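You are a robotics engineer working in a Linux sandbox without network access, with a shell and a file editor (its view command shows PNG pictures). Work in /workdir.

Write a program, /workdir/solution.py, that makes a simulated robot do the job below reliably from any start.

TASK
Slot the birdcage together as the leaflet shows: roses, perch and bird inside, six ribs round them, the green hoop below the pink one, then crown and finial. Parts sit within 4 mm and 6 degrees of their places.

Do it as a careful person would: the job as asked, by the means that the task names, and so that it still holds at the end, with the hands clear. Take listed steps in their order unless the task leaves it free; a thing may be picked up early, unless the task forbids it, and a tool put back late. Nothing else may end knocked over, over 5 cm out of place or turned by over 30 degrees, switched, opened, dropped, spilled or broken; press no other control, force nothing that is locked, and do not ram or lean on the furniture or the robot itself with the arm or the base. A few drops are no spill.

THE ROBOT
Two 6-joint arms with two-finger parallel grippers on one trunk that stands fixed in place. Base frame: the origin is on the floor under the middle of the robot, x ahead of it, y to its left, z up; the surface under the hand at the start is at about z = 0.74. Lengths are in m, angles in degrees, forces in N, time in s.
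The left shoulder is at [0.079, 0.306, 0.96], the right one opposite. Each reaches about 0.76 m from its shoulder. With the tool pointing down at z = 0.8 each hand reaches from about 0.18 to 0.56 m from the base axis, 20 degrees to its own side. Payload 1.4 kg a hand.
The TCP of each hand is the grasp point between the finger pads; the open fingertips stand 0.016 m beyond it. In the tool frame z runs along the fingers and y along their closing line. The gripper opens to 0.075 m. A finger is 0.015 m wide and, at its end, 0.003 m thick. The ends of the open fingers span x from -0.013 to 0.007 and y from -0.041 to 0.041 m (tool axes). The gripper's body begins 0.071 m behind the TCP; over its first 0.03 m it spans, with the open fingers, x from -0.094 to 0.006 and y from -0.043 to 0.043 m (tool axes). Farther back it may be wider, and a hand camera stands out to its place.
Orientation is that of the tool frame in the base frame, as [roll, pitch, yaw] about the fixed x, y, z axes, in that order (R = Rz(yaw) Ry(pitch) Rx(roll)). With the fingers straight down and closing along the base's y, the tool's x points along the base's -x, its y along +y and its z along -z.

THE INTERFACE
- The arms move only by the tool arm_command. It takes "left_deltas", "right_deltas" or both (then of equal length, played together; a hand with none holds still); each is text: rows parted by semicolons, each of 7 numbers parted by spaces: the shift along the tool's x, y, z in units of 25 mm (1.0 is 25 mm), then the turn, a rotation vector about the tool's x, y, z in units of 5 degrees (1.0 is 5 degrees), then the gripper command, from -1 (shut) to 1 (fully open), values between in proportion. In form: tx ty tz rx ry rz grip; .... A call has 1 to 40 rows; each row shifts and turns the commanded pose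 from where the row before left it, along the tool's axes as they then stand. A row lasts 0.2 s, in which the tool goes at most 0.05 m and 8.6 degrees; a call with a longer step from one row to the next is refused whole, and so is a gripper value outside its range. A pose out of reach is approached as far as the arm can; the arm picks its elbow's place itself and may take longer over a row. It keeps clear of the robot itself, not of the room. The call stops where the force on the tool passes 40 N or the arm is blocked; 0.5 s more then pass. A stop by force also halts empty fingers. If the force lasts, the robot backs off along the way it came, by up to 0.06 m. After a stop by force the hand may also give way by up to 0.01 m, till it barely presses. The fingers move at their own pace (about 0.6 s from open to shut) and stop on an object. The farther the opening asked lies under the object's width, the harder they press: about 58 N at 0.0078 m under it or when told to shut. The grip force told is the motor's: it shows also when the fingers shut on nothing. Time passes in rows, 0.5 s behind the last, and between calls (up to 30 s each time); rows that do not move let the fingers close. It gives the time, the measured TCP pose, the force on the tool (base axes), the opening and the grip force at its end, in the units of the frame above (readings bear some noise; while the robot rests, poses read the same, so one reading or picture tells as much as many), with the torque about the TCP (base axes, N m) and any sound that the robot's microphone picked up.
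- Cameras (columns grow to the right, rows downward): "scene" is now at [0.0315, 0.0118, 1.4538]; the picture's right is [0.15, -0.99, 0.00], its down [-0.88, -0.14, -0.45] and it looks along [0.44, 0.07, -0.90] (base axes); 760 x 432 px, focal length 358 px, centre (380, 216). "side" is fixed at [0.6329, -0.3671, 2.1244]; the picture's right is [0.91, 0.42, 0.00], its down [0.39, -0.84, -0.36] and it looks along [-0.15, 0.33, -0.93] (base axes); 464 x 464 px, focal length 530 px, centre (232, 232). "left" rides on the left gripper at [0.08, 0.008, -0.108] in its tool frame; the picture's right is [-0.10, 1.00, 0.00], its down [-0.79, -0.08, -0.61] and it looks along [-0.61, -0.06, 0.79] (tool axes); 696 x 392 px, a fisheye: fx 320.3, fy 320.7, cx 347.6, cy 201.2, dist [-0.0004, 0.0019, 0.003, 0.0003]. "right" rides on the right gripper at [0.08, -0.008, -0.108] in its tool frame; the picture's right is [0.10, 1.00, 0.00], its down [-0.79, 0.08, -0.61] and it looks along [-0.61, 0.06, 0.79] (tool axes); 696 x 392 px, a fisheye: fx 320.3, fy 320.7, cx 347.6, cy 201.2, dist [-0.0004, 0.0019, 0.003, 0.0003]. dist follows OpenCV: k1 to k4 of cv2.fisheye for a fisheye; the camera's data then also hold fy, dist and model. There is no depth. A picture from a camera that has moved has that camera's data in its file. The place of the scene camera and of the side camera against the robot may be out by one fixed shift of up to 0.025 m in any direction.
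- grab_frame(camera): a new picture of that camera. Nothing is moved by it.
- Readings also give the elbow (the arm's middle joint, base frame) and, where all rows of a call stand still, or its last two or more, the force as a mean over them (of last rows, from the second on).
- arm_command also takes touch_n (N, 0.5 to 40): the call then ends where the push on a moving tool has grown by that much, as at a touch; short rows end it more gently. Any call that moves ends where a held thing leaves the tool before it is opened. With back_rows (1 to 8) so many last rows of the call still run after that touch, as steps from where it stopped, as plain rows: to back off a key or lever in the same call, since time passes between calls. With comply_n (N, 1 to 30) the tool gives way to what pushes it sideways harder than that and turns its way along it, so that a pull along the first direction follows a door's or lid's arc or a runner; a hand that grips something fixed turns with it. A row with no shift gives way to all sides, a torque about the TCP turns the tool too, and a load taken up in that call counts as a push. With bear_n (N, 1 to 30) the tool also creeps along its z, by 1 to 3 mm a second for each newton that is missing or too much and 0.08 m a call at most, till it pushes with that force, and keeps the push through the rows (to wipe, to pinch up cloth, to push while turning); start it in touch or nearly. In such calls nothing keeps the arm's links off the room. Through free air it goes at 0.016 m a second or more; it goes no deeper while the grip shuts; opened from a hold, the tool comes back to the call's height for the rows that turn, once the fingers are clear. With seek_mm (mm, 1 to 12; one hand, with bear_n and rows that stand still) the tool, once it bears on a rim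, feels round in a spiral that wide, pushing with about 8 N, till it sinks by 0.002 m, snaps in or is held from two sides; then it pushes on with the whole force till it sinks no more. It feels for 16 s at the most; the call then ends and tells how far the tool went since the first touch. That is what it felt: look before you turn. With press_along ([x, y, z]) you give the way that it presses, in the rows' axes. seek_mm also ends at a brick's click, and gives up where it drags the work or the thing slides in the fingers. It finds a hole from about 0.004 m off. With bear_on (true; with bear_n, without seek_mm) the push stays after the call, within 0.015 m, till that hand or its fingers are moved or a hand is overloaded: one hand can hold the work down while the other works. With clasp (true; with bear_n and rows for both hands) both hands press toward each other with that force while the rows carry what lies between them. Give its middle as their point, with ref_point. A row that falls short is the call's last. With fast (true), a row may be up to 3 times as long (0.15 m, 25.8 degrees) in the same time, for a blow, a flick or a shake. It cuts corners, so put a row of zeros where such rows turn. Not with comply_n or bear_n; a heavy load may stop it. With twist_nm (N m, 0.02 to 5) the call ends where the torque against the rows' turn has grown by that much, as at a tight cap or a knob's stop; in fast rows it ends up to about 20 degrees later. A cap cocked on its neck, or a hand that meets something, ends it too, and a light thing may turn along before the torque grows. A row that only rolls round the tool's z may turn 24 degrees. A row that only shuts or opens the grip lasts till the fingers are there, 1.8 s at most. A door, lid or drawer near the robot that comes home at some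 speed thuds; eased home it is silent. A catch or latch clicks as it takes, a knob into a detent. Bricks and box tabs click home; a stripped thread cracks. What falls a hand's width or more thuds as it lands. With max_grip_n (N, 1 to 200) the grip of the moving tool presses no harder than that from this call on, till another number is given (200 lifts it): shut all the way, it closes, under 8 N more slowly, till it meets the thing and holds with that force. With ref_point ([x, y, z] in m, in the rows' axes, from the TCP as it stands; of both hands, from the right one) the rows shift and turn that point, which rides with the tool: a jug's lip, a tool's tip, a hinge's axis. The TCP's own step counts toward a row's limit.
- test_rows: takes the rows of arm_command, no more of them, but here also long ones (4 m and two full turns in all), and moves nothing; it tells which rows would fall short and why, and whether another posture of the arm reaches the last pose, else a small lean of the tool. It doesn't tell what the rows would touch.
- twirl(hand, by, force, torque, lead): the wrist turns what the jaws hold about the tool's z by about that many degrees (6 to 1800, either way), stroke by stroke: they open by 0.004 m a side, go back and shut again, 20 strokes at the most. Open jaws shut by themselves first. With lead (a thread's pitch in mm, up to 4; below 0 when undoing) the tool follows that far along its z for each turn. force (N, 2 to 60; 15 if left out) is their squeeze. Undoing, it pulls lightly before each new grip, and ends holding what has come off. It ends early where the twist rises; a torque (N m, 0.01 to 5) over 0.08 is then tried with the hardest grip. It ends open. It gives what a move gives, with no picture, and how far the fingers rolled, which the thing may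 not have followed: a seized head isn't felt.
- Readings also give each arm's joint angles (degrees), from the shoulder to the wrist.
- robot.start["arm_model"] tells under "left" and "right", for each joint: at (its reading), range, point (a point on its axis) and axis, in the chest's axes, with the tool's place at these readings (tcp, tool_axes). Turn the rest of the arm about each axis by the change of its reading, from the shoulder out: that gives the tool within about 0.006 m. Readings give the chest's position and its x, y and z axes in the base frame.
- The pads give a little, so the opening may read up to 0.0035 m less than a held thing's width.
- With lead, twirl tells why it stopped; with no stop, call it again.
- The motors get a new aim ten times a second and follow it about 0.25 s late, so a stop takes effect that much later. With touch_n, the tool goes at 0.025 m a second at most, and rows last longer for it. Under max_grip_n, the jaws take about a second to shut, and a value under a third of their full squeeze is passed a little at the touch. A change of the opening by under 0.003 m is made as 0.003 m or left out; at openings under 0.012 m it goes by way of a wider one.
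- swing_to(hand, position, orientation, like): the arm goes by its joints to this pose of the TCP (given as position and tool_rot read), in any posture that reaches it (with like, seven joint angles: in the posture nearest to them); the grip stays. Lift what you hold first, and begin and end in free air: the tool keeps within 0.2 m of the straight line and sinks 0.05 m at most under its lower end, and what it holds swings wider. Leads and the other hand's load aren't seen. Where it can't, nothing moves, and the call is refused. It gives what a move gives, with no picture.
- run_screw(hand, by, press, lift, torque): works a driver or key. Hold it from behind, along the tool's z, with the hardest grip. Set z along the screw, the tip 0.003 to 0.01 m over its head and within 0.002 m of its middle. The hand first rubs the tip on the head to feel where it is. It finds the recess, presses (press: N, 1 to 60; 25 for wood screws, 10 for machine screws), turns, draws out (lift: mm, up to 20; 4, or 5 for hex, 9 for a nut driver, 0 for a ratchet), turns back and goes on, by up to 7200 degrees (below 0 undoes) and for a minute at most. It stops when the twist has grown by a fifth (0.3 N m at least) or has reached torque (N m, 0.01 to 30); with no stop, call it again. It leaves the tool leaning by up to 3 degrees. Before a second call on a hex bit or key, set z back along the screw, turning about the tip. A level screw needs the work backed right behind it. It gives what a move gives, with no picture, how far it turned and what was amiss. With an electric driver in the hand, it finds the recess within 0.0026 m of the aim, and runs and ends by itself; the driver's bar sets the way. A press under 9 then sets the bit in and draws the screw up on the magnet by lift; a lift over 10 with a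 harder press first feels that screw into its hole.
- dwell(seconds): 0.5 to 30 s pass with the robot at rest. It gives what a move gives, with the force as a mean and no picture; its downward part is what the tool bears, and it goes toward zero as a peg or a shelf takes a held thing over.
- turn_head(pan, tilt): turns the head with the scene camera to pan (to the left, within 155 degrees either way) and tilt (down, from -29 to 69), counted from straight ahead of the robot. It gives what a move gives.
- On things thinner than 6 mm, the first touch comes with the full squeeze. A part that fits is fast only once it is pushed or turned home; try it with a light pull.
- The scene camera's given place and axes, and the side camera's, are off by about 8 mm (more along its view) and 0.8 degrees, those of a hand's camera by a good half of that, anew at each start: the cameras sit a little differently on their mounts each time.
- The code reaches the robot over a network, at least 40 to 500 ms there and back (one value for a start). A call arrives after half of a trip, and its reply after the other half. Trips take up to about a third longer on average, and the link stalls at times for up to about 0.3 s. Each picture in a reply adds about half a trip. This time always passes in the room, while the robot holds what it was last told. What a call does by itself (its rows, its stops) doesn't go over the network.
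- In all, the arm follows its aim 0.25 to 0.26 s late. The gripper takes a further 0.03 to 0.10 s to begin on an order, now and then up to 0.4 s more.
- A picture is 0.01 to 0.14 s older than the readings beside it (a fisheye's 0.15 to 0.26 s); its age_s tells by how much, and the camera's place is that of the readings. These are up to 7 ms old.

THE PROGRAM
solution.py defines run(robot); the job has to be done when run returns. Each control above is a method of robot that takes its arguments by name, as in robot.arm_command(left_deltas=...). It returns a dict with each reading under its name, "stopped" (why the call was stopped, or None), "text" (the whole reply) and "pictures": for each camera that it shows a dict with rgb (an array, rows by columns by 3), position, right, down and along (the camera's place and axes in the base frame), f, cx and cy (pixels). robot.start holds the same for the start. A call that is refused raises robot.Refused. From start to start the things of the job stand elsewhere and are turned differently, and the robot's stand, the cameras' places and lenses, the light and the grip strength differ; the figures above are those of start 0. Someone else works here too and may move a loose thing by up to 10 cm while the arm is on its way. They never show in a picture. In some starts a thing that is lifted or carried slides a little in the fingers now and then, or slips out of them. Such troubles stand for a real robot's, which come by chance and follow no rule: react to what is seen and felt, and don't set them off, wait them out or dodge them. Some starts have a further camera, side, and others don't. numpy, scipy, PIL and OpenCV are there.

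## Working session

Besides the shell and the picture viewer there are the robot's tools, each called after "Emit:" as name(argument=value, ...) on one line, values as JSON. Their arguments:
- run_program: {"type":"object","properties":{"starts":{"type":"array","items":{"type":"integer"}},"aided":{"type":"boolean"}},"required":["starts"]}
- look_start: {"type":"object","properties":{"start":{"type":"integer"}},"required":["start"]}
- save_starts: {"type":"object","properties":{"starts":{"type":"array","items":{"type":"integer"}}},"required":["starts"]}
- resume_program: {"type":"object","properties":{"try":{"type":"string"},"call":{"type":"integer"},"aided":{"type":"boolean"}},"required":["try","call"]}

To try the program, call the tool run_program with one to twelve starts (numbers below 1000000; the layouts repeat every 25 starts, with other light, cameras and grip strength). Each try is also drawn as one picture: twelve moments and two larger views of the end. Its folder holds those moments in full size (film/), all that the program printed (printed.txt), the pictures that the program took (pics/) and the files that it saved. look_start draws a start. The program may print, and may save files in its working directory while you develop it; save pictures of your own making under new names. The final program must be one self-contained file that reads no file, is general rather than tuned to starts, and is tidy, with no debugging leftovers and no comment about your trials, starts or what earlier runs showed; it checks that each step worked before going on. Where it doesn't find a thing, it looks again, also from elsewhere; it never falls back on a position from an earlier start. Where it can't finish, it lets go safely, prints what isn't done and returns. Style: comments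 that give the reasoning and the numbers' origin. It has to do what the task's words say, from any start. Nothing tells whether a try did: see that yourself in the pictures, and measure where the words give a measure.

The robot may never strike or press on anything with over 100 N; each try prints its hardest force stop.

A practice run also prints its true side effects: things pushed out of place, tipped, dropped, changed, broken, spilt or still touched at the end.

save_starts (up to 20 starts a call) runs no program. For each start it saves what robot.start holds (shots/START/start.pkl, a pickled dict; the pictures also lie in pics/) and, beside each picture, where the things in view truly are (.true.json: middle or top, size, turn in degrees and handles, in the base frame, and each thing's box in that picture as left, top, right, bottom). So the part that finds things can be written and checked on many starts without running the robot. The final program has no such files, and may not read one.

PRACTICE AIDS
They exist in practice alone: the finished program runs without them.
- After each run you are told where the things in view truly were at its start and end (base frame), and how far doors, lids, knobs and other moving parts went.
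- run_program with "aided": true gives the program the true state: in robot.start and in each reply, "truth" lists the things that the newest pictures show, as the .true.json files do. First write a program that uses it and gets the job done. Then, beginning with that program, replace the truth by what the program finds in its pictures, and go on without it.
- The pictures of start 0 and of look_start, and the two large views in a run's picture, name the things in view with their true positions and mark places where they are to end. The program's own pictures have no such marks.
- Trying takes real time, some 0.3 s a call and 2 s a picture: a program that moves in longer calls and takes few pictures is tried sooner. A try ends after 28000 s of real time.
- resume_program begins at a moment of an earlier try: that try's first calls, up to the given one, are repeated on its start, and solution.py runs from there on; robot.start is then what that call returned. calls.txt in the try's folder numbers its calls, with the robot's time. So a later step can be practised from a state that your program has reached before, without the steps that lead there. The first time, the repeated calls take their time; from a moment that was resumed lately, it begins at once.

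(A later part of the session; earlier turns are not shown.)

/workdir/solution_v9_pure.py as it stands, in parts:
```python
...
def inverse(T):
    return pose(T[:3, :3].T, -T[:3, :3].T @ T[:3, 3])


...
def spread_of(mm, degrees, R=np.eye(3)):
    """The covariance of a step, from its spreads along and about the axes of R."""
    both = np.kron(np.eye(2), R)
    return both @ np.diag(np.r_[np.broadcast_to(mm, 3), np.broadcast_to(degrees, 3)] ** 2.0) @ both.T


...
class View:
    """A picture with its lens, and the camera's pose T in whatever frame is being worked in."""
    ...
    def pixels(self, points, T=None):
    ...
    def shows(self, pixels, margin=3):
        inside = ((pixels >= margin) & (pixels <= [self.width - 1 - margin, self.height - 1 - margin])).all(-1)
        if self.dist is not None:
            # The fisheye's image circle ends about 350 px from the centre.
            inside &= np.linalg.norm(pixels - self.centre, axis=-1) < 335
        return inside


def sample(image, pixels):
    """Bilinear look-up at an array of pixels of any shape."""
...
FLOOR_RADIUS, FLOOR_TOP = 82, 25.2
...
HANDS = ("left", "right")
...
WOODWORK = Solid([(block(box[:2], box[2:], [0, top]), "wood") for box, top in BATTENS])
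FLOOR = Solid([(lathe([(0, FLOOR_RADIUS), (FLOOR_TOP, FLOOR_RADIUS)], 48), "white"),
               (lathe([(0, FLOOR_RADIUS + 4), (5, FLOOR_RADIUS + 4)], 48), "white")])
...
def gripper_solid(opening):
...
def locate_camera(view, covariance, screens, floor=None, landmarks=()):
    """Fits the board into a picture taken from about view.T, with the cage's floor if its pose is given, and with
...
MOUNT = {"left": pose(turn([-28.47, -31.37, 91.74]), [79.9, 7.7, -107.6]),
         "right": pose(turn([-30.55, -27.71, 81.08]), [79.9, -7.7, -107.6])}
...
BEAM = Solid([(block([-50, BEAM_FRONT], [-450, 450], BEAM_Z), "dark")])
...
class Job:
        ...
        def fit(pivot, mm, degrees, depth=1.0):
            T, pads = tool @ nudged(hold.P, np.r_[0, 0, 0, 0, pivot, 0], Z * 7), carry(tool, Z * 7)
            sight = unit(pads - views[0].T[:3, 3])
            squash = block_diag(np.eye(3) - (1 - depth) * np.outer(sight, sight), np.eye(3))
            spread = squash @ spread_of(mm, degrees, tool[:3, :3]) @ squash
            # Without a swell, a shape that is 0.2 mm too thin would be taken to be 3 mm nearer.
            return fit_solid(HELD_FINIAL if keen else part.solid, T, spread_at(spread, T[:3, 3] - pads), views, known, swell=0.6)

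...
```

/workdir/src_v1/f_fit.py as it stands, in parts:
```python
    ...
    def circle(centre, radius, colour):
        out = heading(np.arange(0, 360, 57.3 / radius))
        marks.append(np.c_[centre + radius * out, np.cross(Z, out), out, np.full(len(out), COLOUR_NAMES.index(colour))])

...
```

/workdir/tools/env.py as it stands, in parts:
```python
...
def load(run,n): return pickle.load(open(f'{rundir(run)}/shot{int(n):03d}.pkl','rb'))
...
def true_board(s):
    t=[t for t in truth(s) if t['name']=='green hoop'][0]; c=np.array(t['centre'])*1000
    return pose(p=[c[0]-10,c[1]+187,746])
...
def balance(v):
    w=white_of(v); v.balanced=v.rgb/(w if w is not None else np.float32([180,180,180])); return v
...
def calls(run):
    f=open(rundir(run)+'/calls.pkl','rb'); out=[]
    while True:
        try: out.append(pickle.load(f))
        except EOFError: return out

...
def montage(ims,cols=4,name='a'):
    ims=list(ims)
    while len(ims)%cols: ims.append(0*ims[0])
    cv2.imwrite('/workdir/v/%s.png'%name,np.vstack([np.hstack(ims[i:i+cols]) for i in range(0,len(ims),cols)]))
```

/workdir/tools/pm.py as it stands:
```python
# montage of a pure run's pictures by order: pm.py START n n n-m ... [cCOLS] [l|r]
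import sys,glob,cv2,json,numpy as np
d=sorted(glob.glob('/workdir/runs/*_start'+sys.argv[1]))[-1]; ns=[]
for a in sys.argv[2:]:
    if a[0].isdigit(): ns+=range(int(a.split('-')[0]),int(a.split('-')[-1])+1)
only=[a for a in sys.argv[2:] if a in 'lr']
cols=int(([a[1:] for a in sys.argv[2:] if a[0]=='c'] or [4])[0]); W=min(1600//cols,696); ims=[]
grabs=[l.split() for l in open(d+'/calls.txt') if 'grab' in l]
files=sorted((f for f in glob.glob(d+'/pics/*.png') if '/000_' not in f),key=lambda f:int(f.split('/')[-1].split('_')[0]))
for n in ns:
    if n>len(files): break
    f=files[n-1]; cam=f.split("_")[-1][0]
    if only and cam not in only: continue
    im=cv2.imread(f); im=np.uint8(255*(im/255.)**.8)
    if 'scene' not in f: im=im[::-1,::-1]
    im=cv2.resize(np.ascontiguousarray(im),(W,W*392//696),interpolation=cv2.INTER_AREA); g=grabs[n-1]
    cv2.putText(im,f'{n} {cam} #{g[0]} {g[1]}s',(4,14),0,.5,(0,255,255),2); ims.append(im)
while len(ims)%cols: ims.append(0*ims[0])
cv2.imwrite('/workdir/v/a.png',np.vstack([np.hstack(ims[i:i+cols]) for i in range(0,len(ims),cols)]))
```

View /workdir/v/a.png

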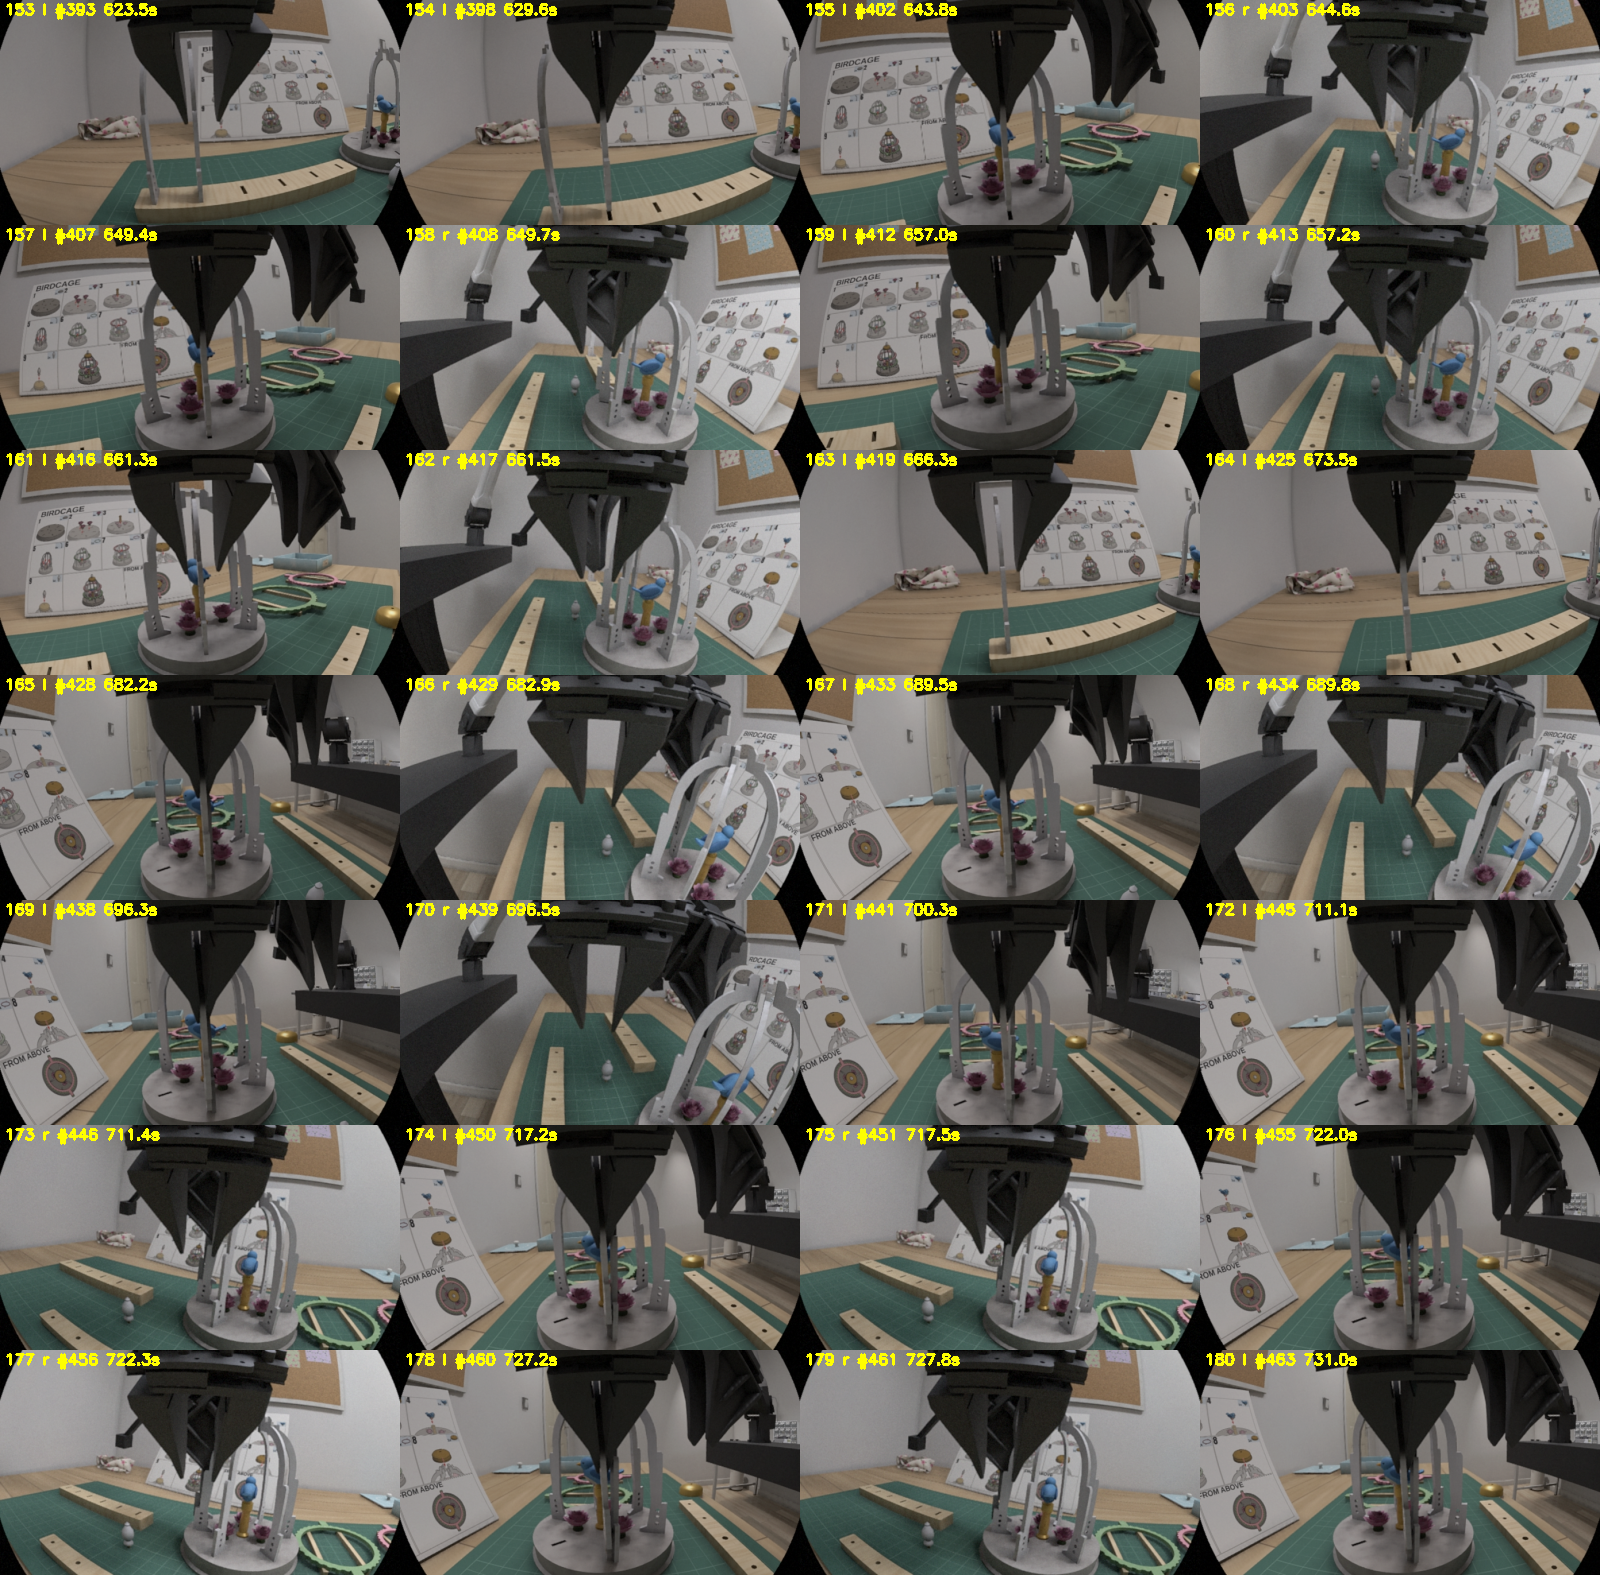

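```bash
cd /workdir; export OMP_NUM_THREADS=1 OPENBLAS_NUM_THREADS=1; sed -n '/def ortho/,/def loc6/p' tools/meas.py | head -30; cat >> tools/env.py <<'E'

def pure_files(s):
    d=sorted(glob.glob('/workdir/runs/*_start%s'%s))[-1]
    return sorted((f for f in glob.glob(d+'/pics/*.png') if '/000_' not in f),key=lambda f:int(f.split('/')[-1].split('_')[0])),[l.split() for l in open(d+'/calls.txt') if 'grab' in l]
def pure(s,n,guess=None,spread=(14,3)):
    """picture n of a run without recorder, located; guess = (told, true) of a near picture"""
    files,grabs=pure_files(s); f=files[n-1]; pic=json.load(open(f[:-4]+'.json')); pic['rgb']=cv2.imread(f)[:,:,::-1]
    v=View(pic); v.hand=f.split('_')[-1][:-4]; balance(v); B=true_board(int(s)); v.T=inverse(B)@v.told; v.n=n; v.time=float(grabs[n-1][1]); v.call=int(grabs[n-1][0])
    if guess is not None: v.T=guess.T@inverse(guess.told)@v.told
    def screens():
        v.screens=[(BEAM,inverse(B))]
        if v.hand in HANDS: v.tool=v.T@inverse(MOUNT[v.hand]); v.screens+=[(gripper_solid(o),v.tool) for o in (4,25)]
    screens(); fit=locate_camera(v,spread_of(*spread),[(WOODWORK,np.eye(4)),(FLOOR,np.eye(4))]); v.located=fit.support>.5; v.support=fit.support
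    if v.located: v.T=fit.T
    screens(); return v
def top(v,half=170,S=260,z=FLOOR_TOP):
    g=np.linspace(half,-half,S); P=np.stack([*np.meshgrid(g,g,indexing='ij'),np.full((S,S),z)],-1); px=v.pixels(P.reshape(-1,3))
    im=np.uint8(255*(sample(v.rgb,px)/255.)**.8*v.shows(px)[:,None]).reshape(S,S,3)[:,:,::-1].copy(); cv2.circle(im,(S//2,S//2),int(82*S/2/half),(0,0,255),1)
    cv2.putText(im,'%d %s %.0fs %.2f'%(v.n,v.hand[0],v.time,v.support),(3,13),0,.45,(0,255,255),1); return im
E
cat > tools/t97.py <<'E'
exec(open('/workdir/tools/env.py').read())
ns=[n for a in sys.argv[2:] for n in range(int(a.split('-')[0]),int(a.split('-')[-1])+1)]
montage([top(pure(sys.argv[1],n)) for n in ns],6)
E
for s in 104 74; do echo $s; grep grab runs/024_start$s/calls.txt | awk '{print NR":"$2}' | awk -F: 'NR%6==0' | tr '\n' ' '; echo; done; python tools/pm.py 74 $(seq 100 3 205) c5
```

```text
def ortho(v,O,U,V,u0,u1,v0,v1,res,step=10,gamma=.7):
    """picture of the plane O+u*U+v*V; u to the right, v up; with ticks"""
    us=np.arange(u0,u1,res);vs=np.arange(v1,v0,-res)
    P=np.array(O,float)+us[None,:,None]*np.array(U,float)+vs[:,None,None]*np.array(V,float)
    px=v.pixels(P); im=cv2.remap(v.rgb,px.astype(np.float32),None,cv2.INTER_CUBIC)[:,:,::-1]
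    im=(255*np.clip(im/255,0,1)**gamma).astype(np.uint8).copy()
    for u in np.arange(np.ceil(u0/step)*step,u1,step):
        cv2.putText(im,'%g'%u,(int((u-u0)/res)-8,im.shape[0]-3),0,.35,(0,255,255),1)
        for w in np.arange(np.ceil(v0/step)*step,v1,step):
            cv2.circle(im,(int(round((u-u0)/res)),int(round((v1-w)/res))),1,(0,0,255),-1)
    for w in np.arange(np.ceil(v0/step)*step,v1,step): cv2.putText(im,'%g'%w,(1,int((v1-w)/res)+4),0,.35,(0,255,255),1)
    return im
def tile(ims,cols,out='/workdir/v/a.png'):
    H=max(i.shape[0] for i in ims)
    rows=[]
    for k in range(0,len(ims),cols):
        r=ims[k:k+cols];H=max(i.shape[0] for i in r); rows.append(np.hstack([np.pad(i,((0,H-i.shape[0]),(0,3),(0,0))) for i in r]))
    W=max(r.shape[1] for r in rows)
    cv2.imwrite(out,np.vstack([np.pad(r,((0,3),(0,W-r.shape[1]),(0,0))) for r in rows]))
def loc6(n):
104
6:31.8 12:69.1 18:88.5 24:124.9 30:142.5 36:163.7 42:214.3 48:260.2 54:280.1 60:311.0 66:325.6 72:356.1 78:368.9 84:403.6 90:430.0 96:458.5 102:495.5 108:511.1 114:545.6 120:557.2 126:579.3 132:610.5 138:633.2 144:647.3 150:684.6 156:704.0 162:742.4 168:769.4 174:792.9 180:808.4 186:827.2 192:838.0 198:866.0 204:901.8 210:938.2 216:988.7 222:1029.9 228:1083.7 234:1148.3 240:1211.8 246:1257.3 252:1288.5 258:1329.8 264:1367.3 270:1440.5 276:1489.6 282:1529.7 288:1566.3 294:1611.1 300:1659.6 306:1712.2 312:1760.4 
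74
6:44.5 12:58.7 18:89.6 24:107.8 30:135.7 36:170.4 42:180.7 48:199.1 54:245.9 60:260.5 66:294.5 72:322.7 78:335.2 84:368.7 90:381.9 96:411.5 102:431.0 108:447.3 114:472.6 120:496.6 126:530.5 132:545.4 138:575.5 144:589.5 150:615.4 156:635.7 162:668.0 168:724.8 174:768.5 180:807.8 186:854.2 192:898.9 198:913.6 204:957.3 210:980.1 216:1005.3 222:1024.8 228:1050.7 234:1098.7 240:1165.2 246:1222.1 252:1277.6 
```

View /workdir/v/a.png

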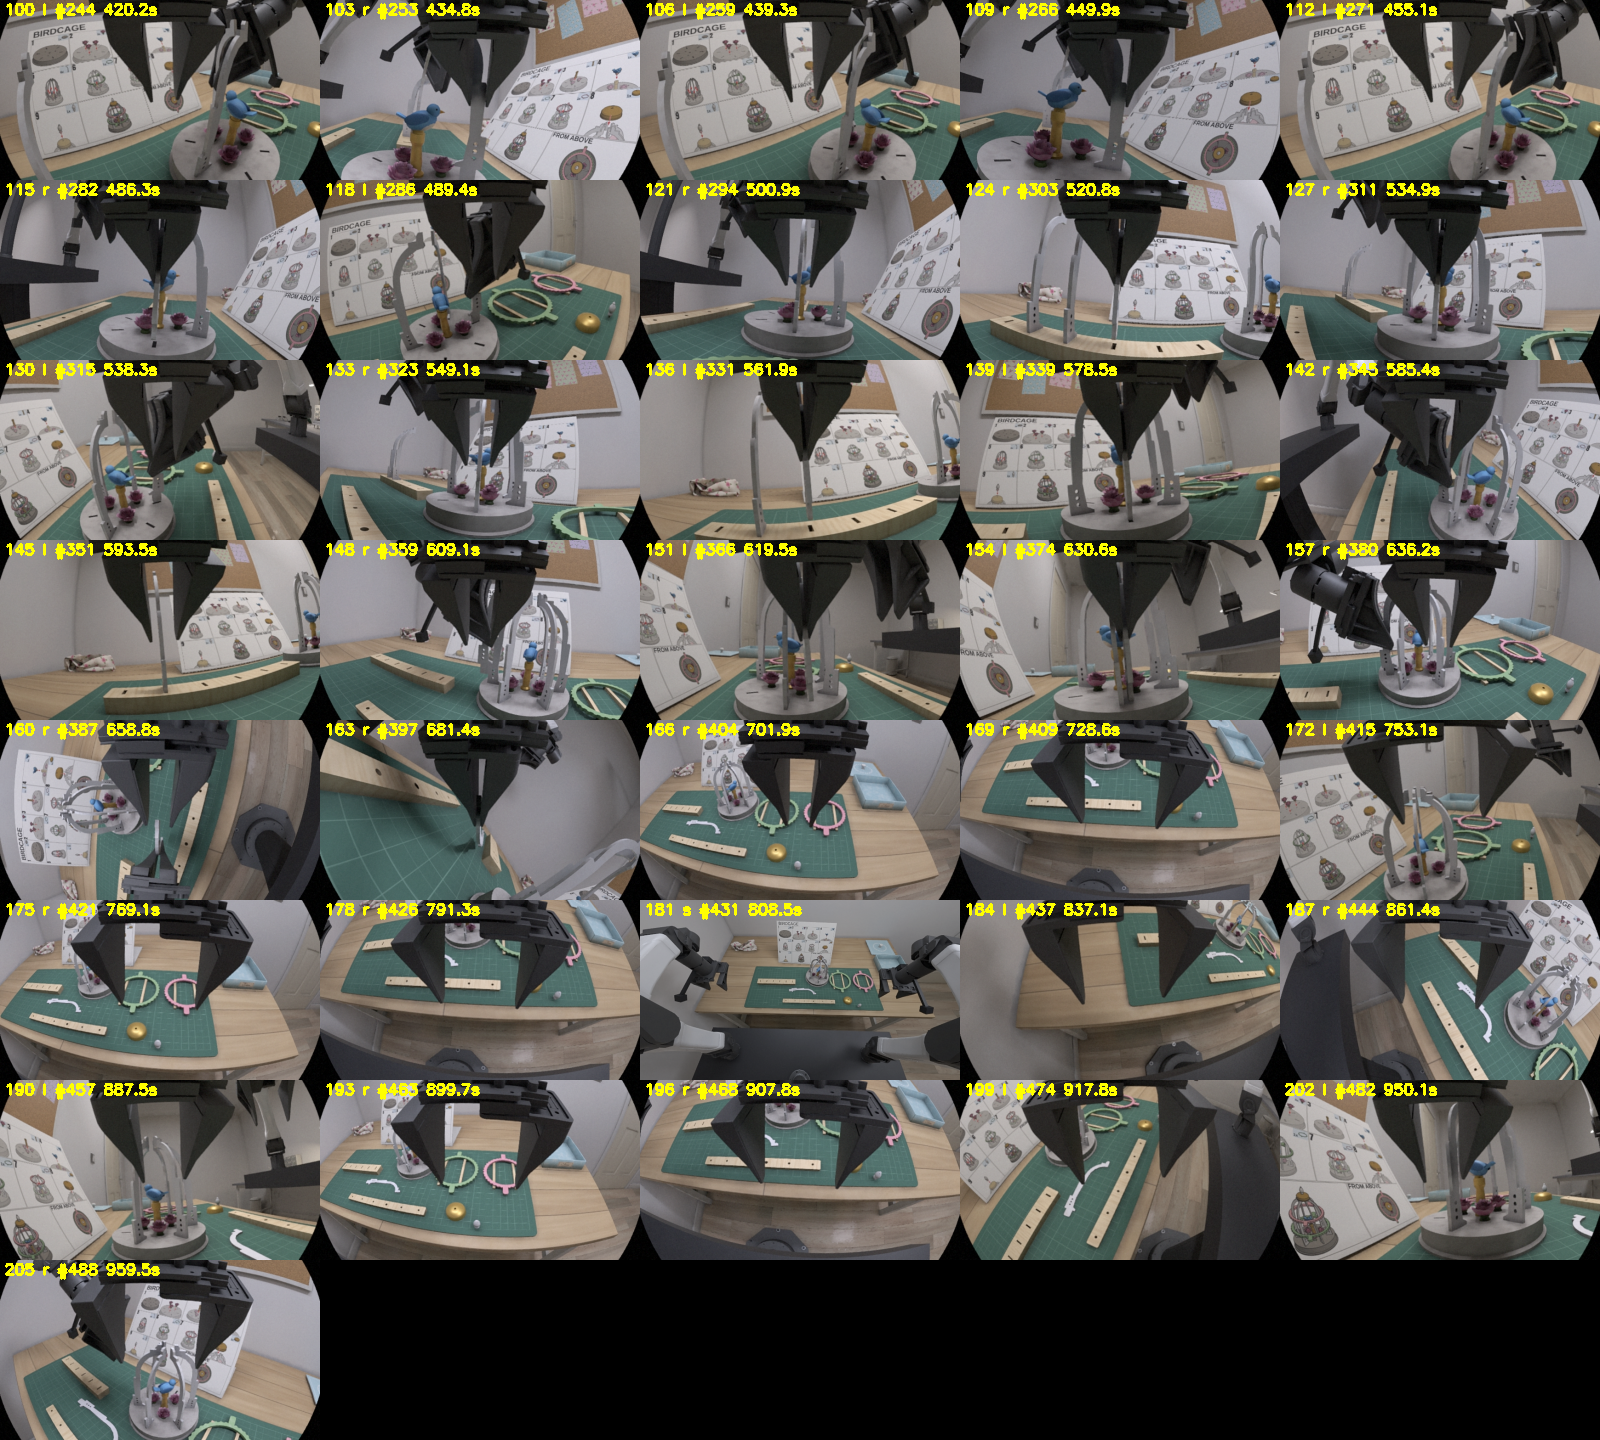

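```bash
cd /workdir; ls; du -sh /workdir; wc -l src/*.py; cat tools/t97.py; cat tools/env.py; cat tools/pm.py
```

```text
__pycache__
build.py
dev.py
dry
exp.py
exp_drop.py
exp_full.py
exp_plain.py
layouts
pics
plan2.py
runs
shots
solution.py
solution_v9_pure.py
src
src_v1
src_v2
src_v3
src_v4
src_v7
src_v8
src_v9
start0
tools
v
xl.py
xp.py
1.9G	/workdir
   109 src/a_geom.py
    73 src/b_view.py
    83 src/c_board.py
   139 src/d_arm.py
   176 src/e_shapes.py
   269 src/f_fit.py
   206 src/g_room.py
   206 src/h_rig.py
   203 src/i_grasps.py
   190 src/j_find.py
   213 src/k_plan.py
   794 src/l_job.py
  2661 total
exec(open('/workdir/tools/env.py').read())
ns=[n for a in sys.argv[2:] for n in range(int(a.split('-')[0]),int(a.split('-')[-1])+1)]
montage([top(pure(sys.argv[1],n)) for n in ns],6)
import sys,glob,pickle,time,json,os
for _f in sorted(glob.glob('/workdir/src/*.py')): exec(compile(open(_f).read(),_f,'exec'))
np.set_printoptions(precision=2,suppress=True,linewidth=200)
_o=dict(globals()); exec(open('/workdir/tools/old_board.py').read(),_o); old_locate=_o['locate_camera']
def rundir(run):
    a=str(run).split('s'); return sorted(glob.glob(f'/workdir/runs/{int(a[0]):03d}_start'+(a[1] if len(a)>1 else '*')))[0]
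def load(run,n): return pickle.load(open(f'{rundir(run)}/shot{int(n):03d}.pkl','rb'))
def start(s): return pickle.load(open(f'/workdir/shots/{s}/start.pkl','rb'))
def truth(s):
    out={}
    for f in sorted(glob.glob(f'/workdir/shots/{s%25}/pics/*.true.json')):
        for t in json.load(open(f))['things']: out[(t['name'],tuple(t['centre']))]=t
    return list(out.values())
def true_board(s):
    t=[t for t in truth(s) if t['name']=='green hoop'][0]; c=np.array(t['centre'])*1000
    return pose(p=[c[0]-10,c[1]+187,746])
def read_pose(rd,h): return pose(Rotation.from_euler('xyz',rd[h+'_tool_rot'],degrees=True).as_matrix(),np.array(rd[h+'_position'])*1000)
_s=open('/workdir/tools/meas.py').read(); exec(_s[_s.index('def ortho'):_s.index('def loc6')])
def loc(run,n):
    d=load(run,n); v=View(d['pic']); B=true_board(int(rundir(run).split('start')[1])); g=inverse(B)@v.told
    r=old_locate(v,g,(12,3)); v.T=r[0] if r else g; v.ok=r is not None; v.read=d['read']; v.tool=inverse(B)@read_pose(d['read'],d['cam']) if d['cam'] in('left','right') else None; v.guess=g; v.hand=d['cam']
    v.opening=d['read'][d['cam']+'_grip_width']*1000 if d['cam'] in HANDS else 0; balance(v)
    return v
def balance(v):
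    w=white_of(v); v.balanced=v.rgb/(w if w is not None else np.float32([180,180,180])); return v
def overlay(v,items,centre,half=34,S=300,screens=(),gamma=.75,dots=True):
    c=v.pixels(centre); h=half*v.f[0]/np.linalg.norm(centre-v.T[:3,3]); k=2*h/S; sg=-1 if v.dist is not None else 1
    im=cv2.warpAffine(v.rgb[:,:,::-1].copy(),np.array([[sg*k,0,c[0]-sg*h],[0,sg*k,c[1]-sg*h]]),(S,S),flags=cv2.INTER_CUBIC|cv2.WARP_INVERSE_MAP)
    im=np.uint8(255*np.clip(im/255,0,1)**gamma).copy()
    for j,(solid,T) in enumerate(items):
        for p in (v.pixels(outline(solid,T,v,[*v.screens,*screens],2.5)[0])-c)*sg/k+S/2: cv2.circle(im,tuple(np.int32(p*16)),12,((0,0,255),(0,255,255),(255,255,0))[j%3],-1,cv2.LINE_AA,4)
    return im
def shot(run,n):
    d=load(run,n); v=View(d['pic']); v.T=d['T']; v.tool=d['tool']; v.located=d['located']; v.balanced=v.rgb/d['white']; v.opening=d['opening']; v.hand=d['cam']; v.d=d; v.n=n
    v.screens=[(gripper_solid(round(v.opening)),v.tool)] if v.tool is not None else []
    if 'screens' in d: v.screens=[(gripper_solid(o),T) for o,T in d['screens']]+[(BEAM,inverse(d['board']))]; v.arms=d['arms']; v.parts=d['parts']
    return v
def calls(run):
    f=open(rundir(run)+'/calls.pkl','rb'); out=[]
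    while True:
        try: out.append(pickle.load(f))
        except EOFError: return out

def known(v,*but): return [(WOODWORK,np.eye(4)),(FLOOR,v.d.get("floor",np.eye(4)))]+[(SOLIDS[k],T) for i,(k,T,_) in enumerate(v.parts) if T is not None and i not in but]
def ps(T): return 'None' if T is None else '%s tilt %.1f yaw %.1f'%(T[:3,3].round(1),angle_between(T[:3,2],Z),np.degrees(np.arctan2(T[1,0],T[0,0])))
def th(T): z=T[:3,2]; return '%d/%d/r%d'%(round(angle_between(z,-Z)),round(np.degrees(np.arctan2(z[1],z[0]))),round(T[2,0]*10))
def gs(s): return '%s w%s @%s %s open %s c%.1f'%(s.hand[0],s.grasp and s.grasp.width,s.grasp and carry(s.grasp.G,Z*7).round().astype(int).tolist(),th(s.tool) if s.tool is not None else '',s.opening,s.cost)
def montage(ims,cols=4,name='a'):
    ims=list(ims)
    while len(ims)%cols: ims.append(0*ims[0])
    cv2.imwrite('/workdir/v/%s.png'%name,np.vstack([np.hstack(ims[i:i+cols]) for i in range(0,len(ims),cols)]))

def pure_files(s):
    d=sorted(glob.glob('/workdir/runs/*_start%s'%s))[-1]
    return sorted((f for f in glob.glob(d+'/pics/*.png') if '/000_' not in f),key=lambda f:int(f.split('/')[-1].split('_')[0])),[l.split() for l in open(d+'/calls.txt') if 'grab' in l]
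def pure(s,n,guess=None,spread=(14,3)):
    """picture n of a run without recorder, located; guess = (told, true) of a near picture"""
    files,grabs=pure_files(s); f=files[n-1]; pic=json.load(open(f[:-4]+'.json')); pic['rgb']=cv2.imread(f)[:,:,::-1]
    v=View(pic); v.hand=f.split('_')[-1][:-4]; balance(v); B=true_board(int(s)); v.T=inverse(B)@v.told; v.n=n; v.time=float(grabs[n-1][1]); v.call=int(grabs[n-1][0])
    if guess is not None: v.T=guess.T@inverse(guess.told)@v.told
    def screens():
        v.screens=[(BEAM,inverse(B))]
        if v.hand in HANDS: v.tool=v.T@inverse(MOUNT[v.hand]); v.screens+=[(gripper_solid(o),v.tool) for o in (4,25)]
    screens(); fit=locate_camera(v,spread_of(*spread),[(WOODWORK,np.eye(4)),(FLOOR,np.eye(4))]); v.located=fit.support>.5; v.support=fit.support
    if v.located: v.T=fit.T
    screens(); return v
def top(v,half=170,S=260,z=FLOOR_TOP):
    g=np.linspace(half,-half,S); P=np.stack([*np.meshgrid(g,g,indexing='ij'),np.full((S,S),z)],-1); px=v.pixels(P.reshape(-1,3))
    im=np.uint8(255*(sample(v.rgb,px)/255.)**.8*v.shows(px)[:,None]).reshape(S,S,3)[:,:,::-1].copy(); cv2.circle(im,(S//2,S//2),int(82*S/2/half),(0,0,255),1)
    cv2.putText(im,'%d %s %.0fs %.2f'%(v.n,v.hand[0],v.time,v.support),(3,13),0,.45,(0,255,255),1); return im
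# montage of a pure run's pictures by order: pm.py START n n n-m ... [cCOLS] [l|r]
import sys,glob,cv2,json,numpy as np
d=sorted(glob.glob('/workdir/runs/*_start'+sys.argv[1]))[-1]; ns=[]
for a in sys.argv[2:]:
    if a[0].isdigit(): ns+=range(int(a.split('-')[0]),int(a.split('-')[-1])+1)
only=[a for a in sys.argv[2:] if a in 'lr']
cols=int(([a[1:] for a in sys.argv[2:] if a[0]=='c'] or [4])[0]); W=min(1600//cols,696); ims=[]
grabs=[l.split() for l in open(d+'/calls.txt') if 'grab' in l]
files=sorted((f for f in glob.glob(d+'/pics/*.png') if '/000_' not in f),key=lambda f:int(f.split('/')[-1].split('_')[0]))
for n in ns:
    if n>len(files): break
    f=files[n-1]; cam=f.split("_")[-1][0]
    if only and cam not in only: continue
    im=cv2.imread(f); im=np.uint8(255*(im/255.)**.8)
    if 'scene' not in f: im=im[::-1,::-1]
    im=cv2.resize(np.ascontiguousarray(im),(W,W*392//696),interpolation=cv2.INTER_AREA); g=grabs[n-1]
    cv2.putText(im,f'{n} {cam} #{g[0]} {g[1]}s',(4,14),0,.5,(0,255,255),2); ims.append(im)
while len(ims)%cols: ims.append(0*ims[0])
cv2.imwrite('/workdir/v/a.png',np.vstack([np.hstack(ims[i:i+cols]) for i in range(0,len(ims),cols)]))
```

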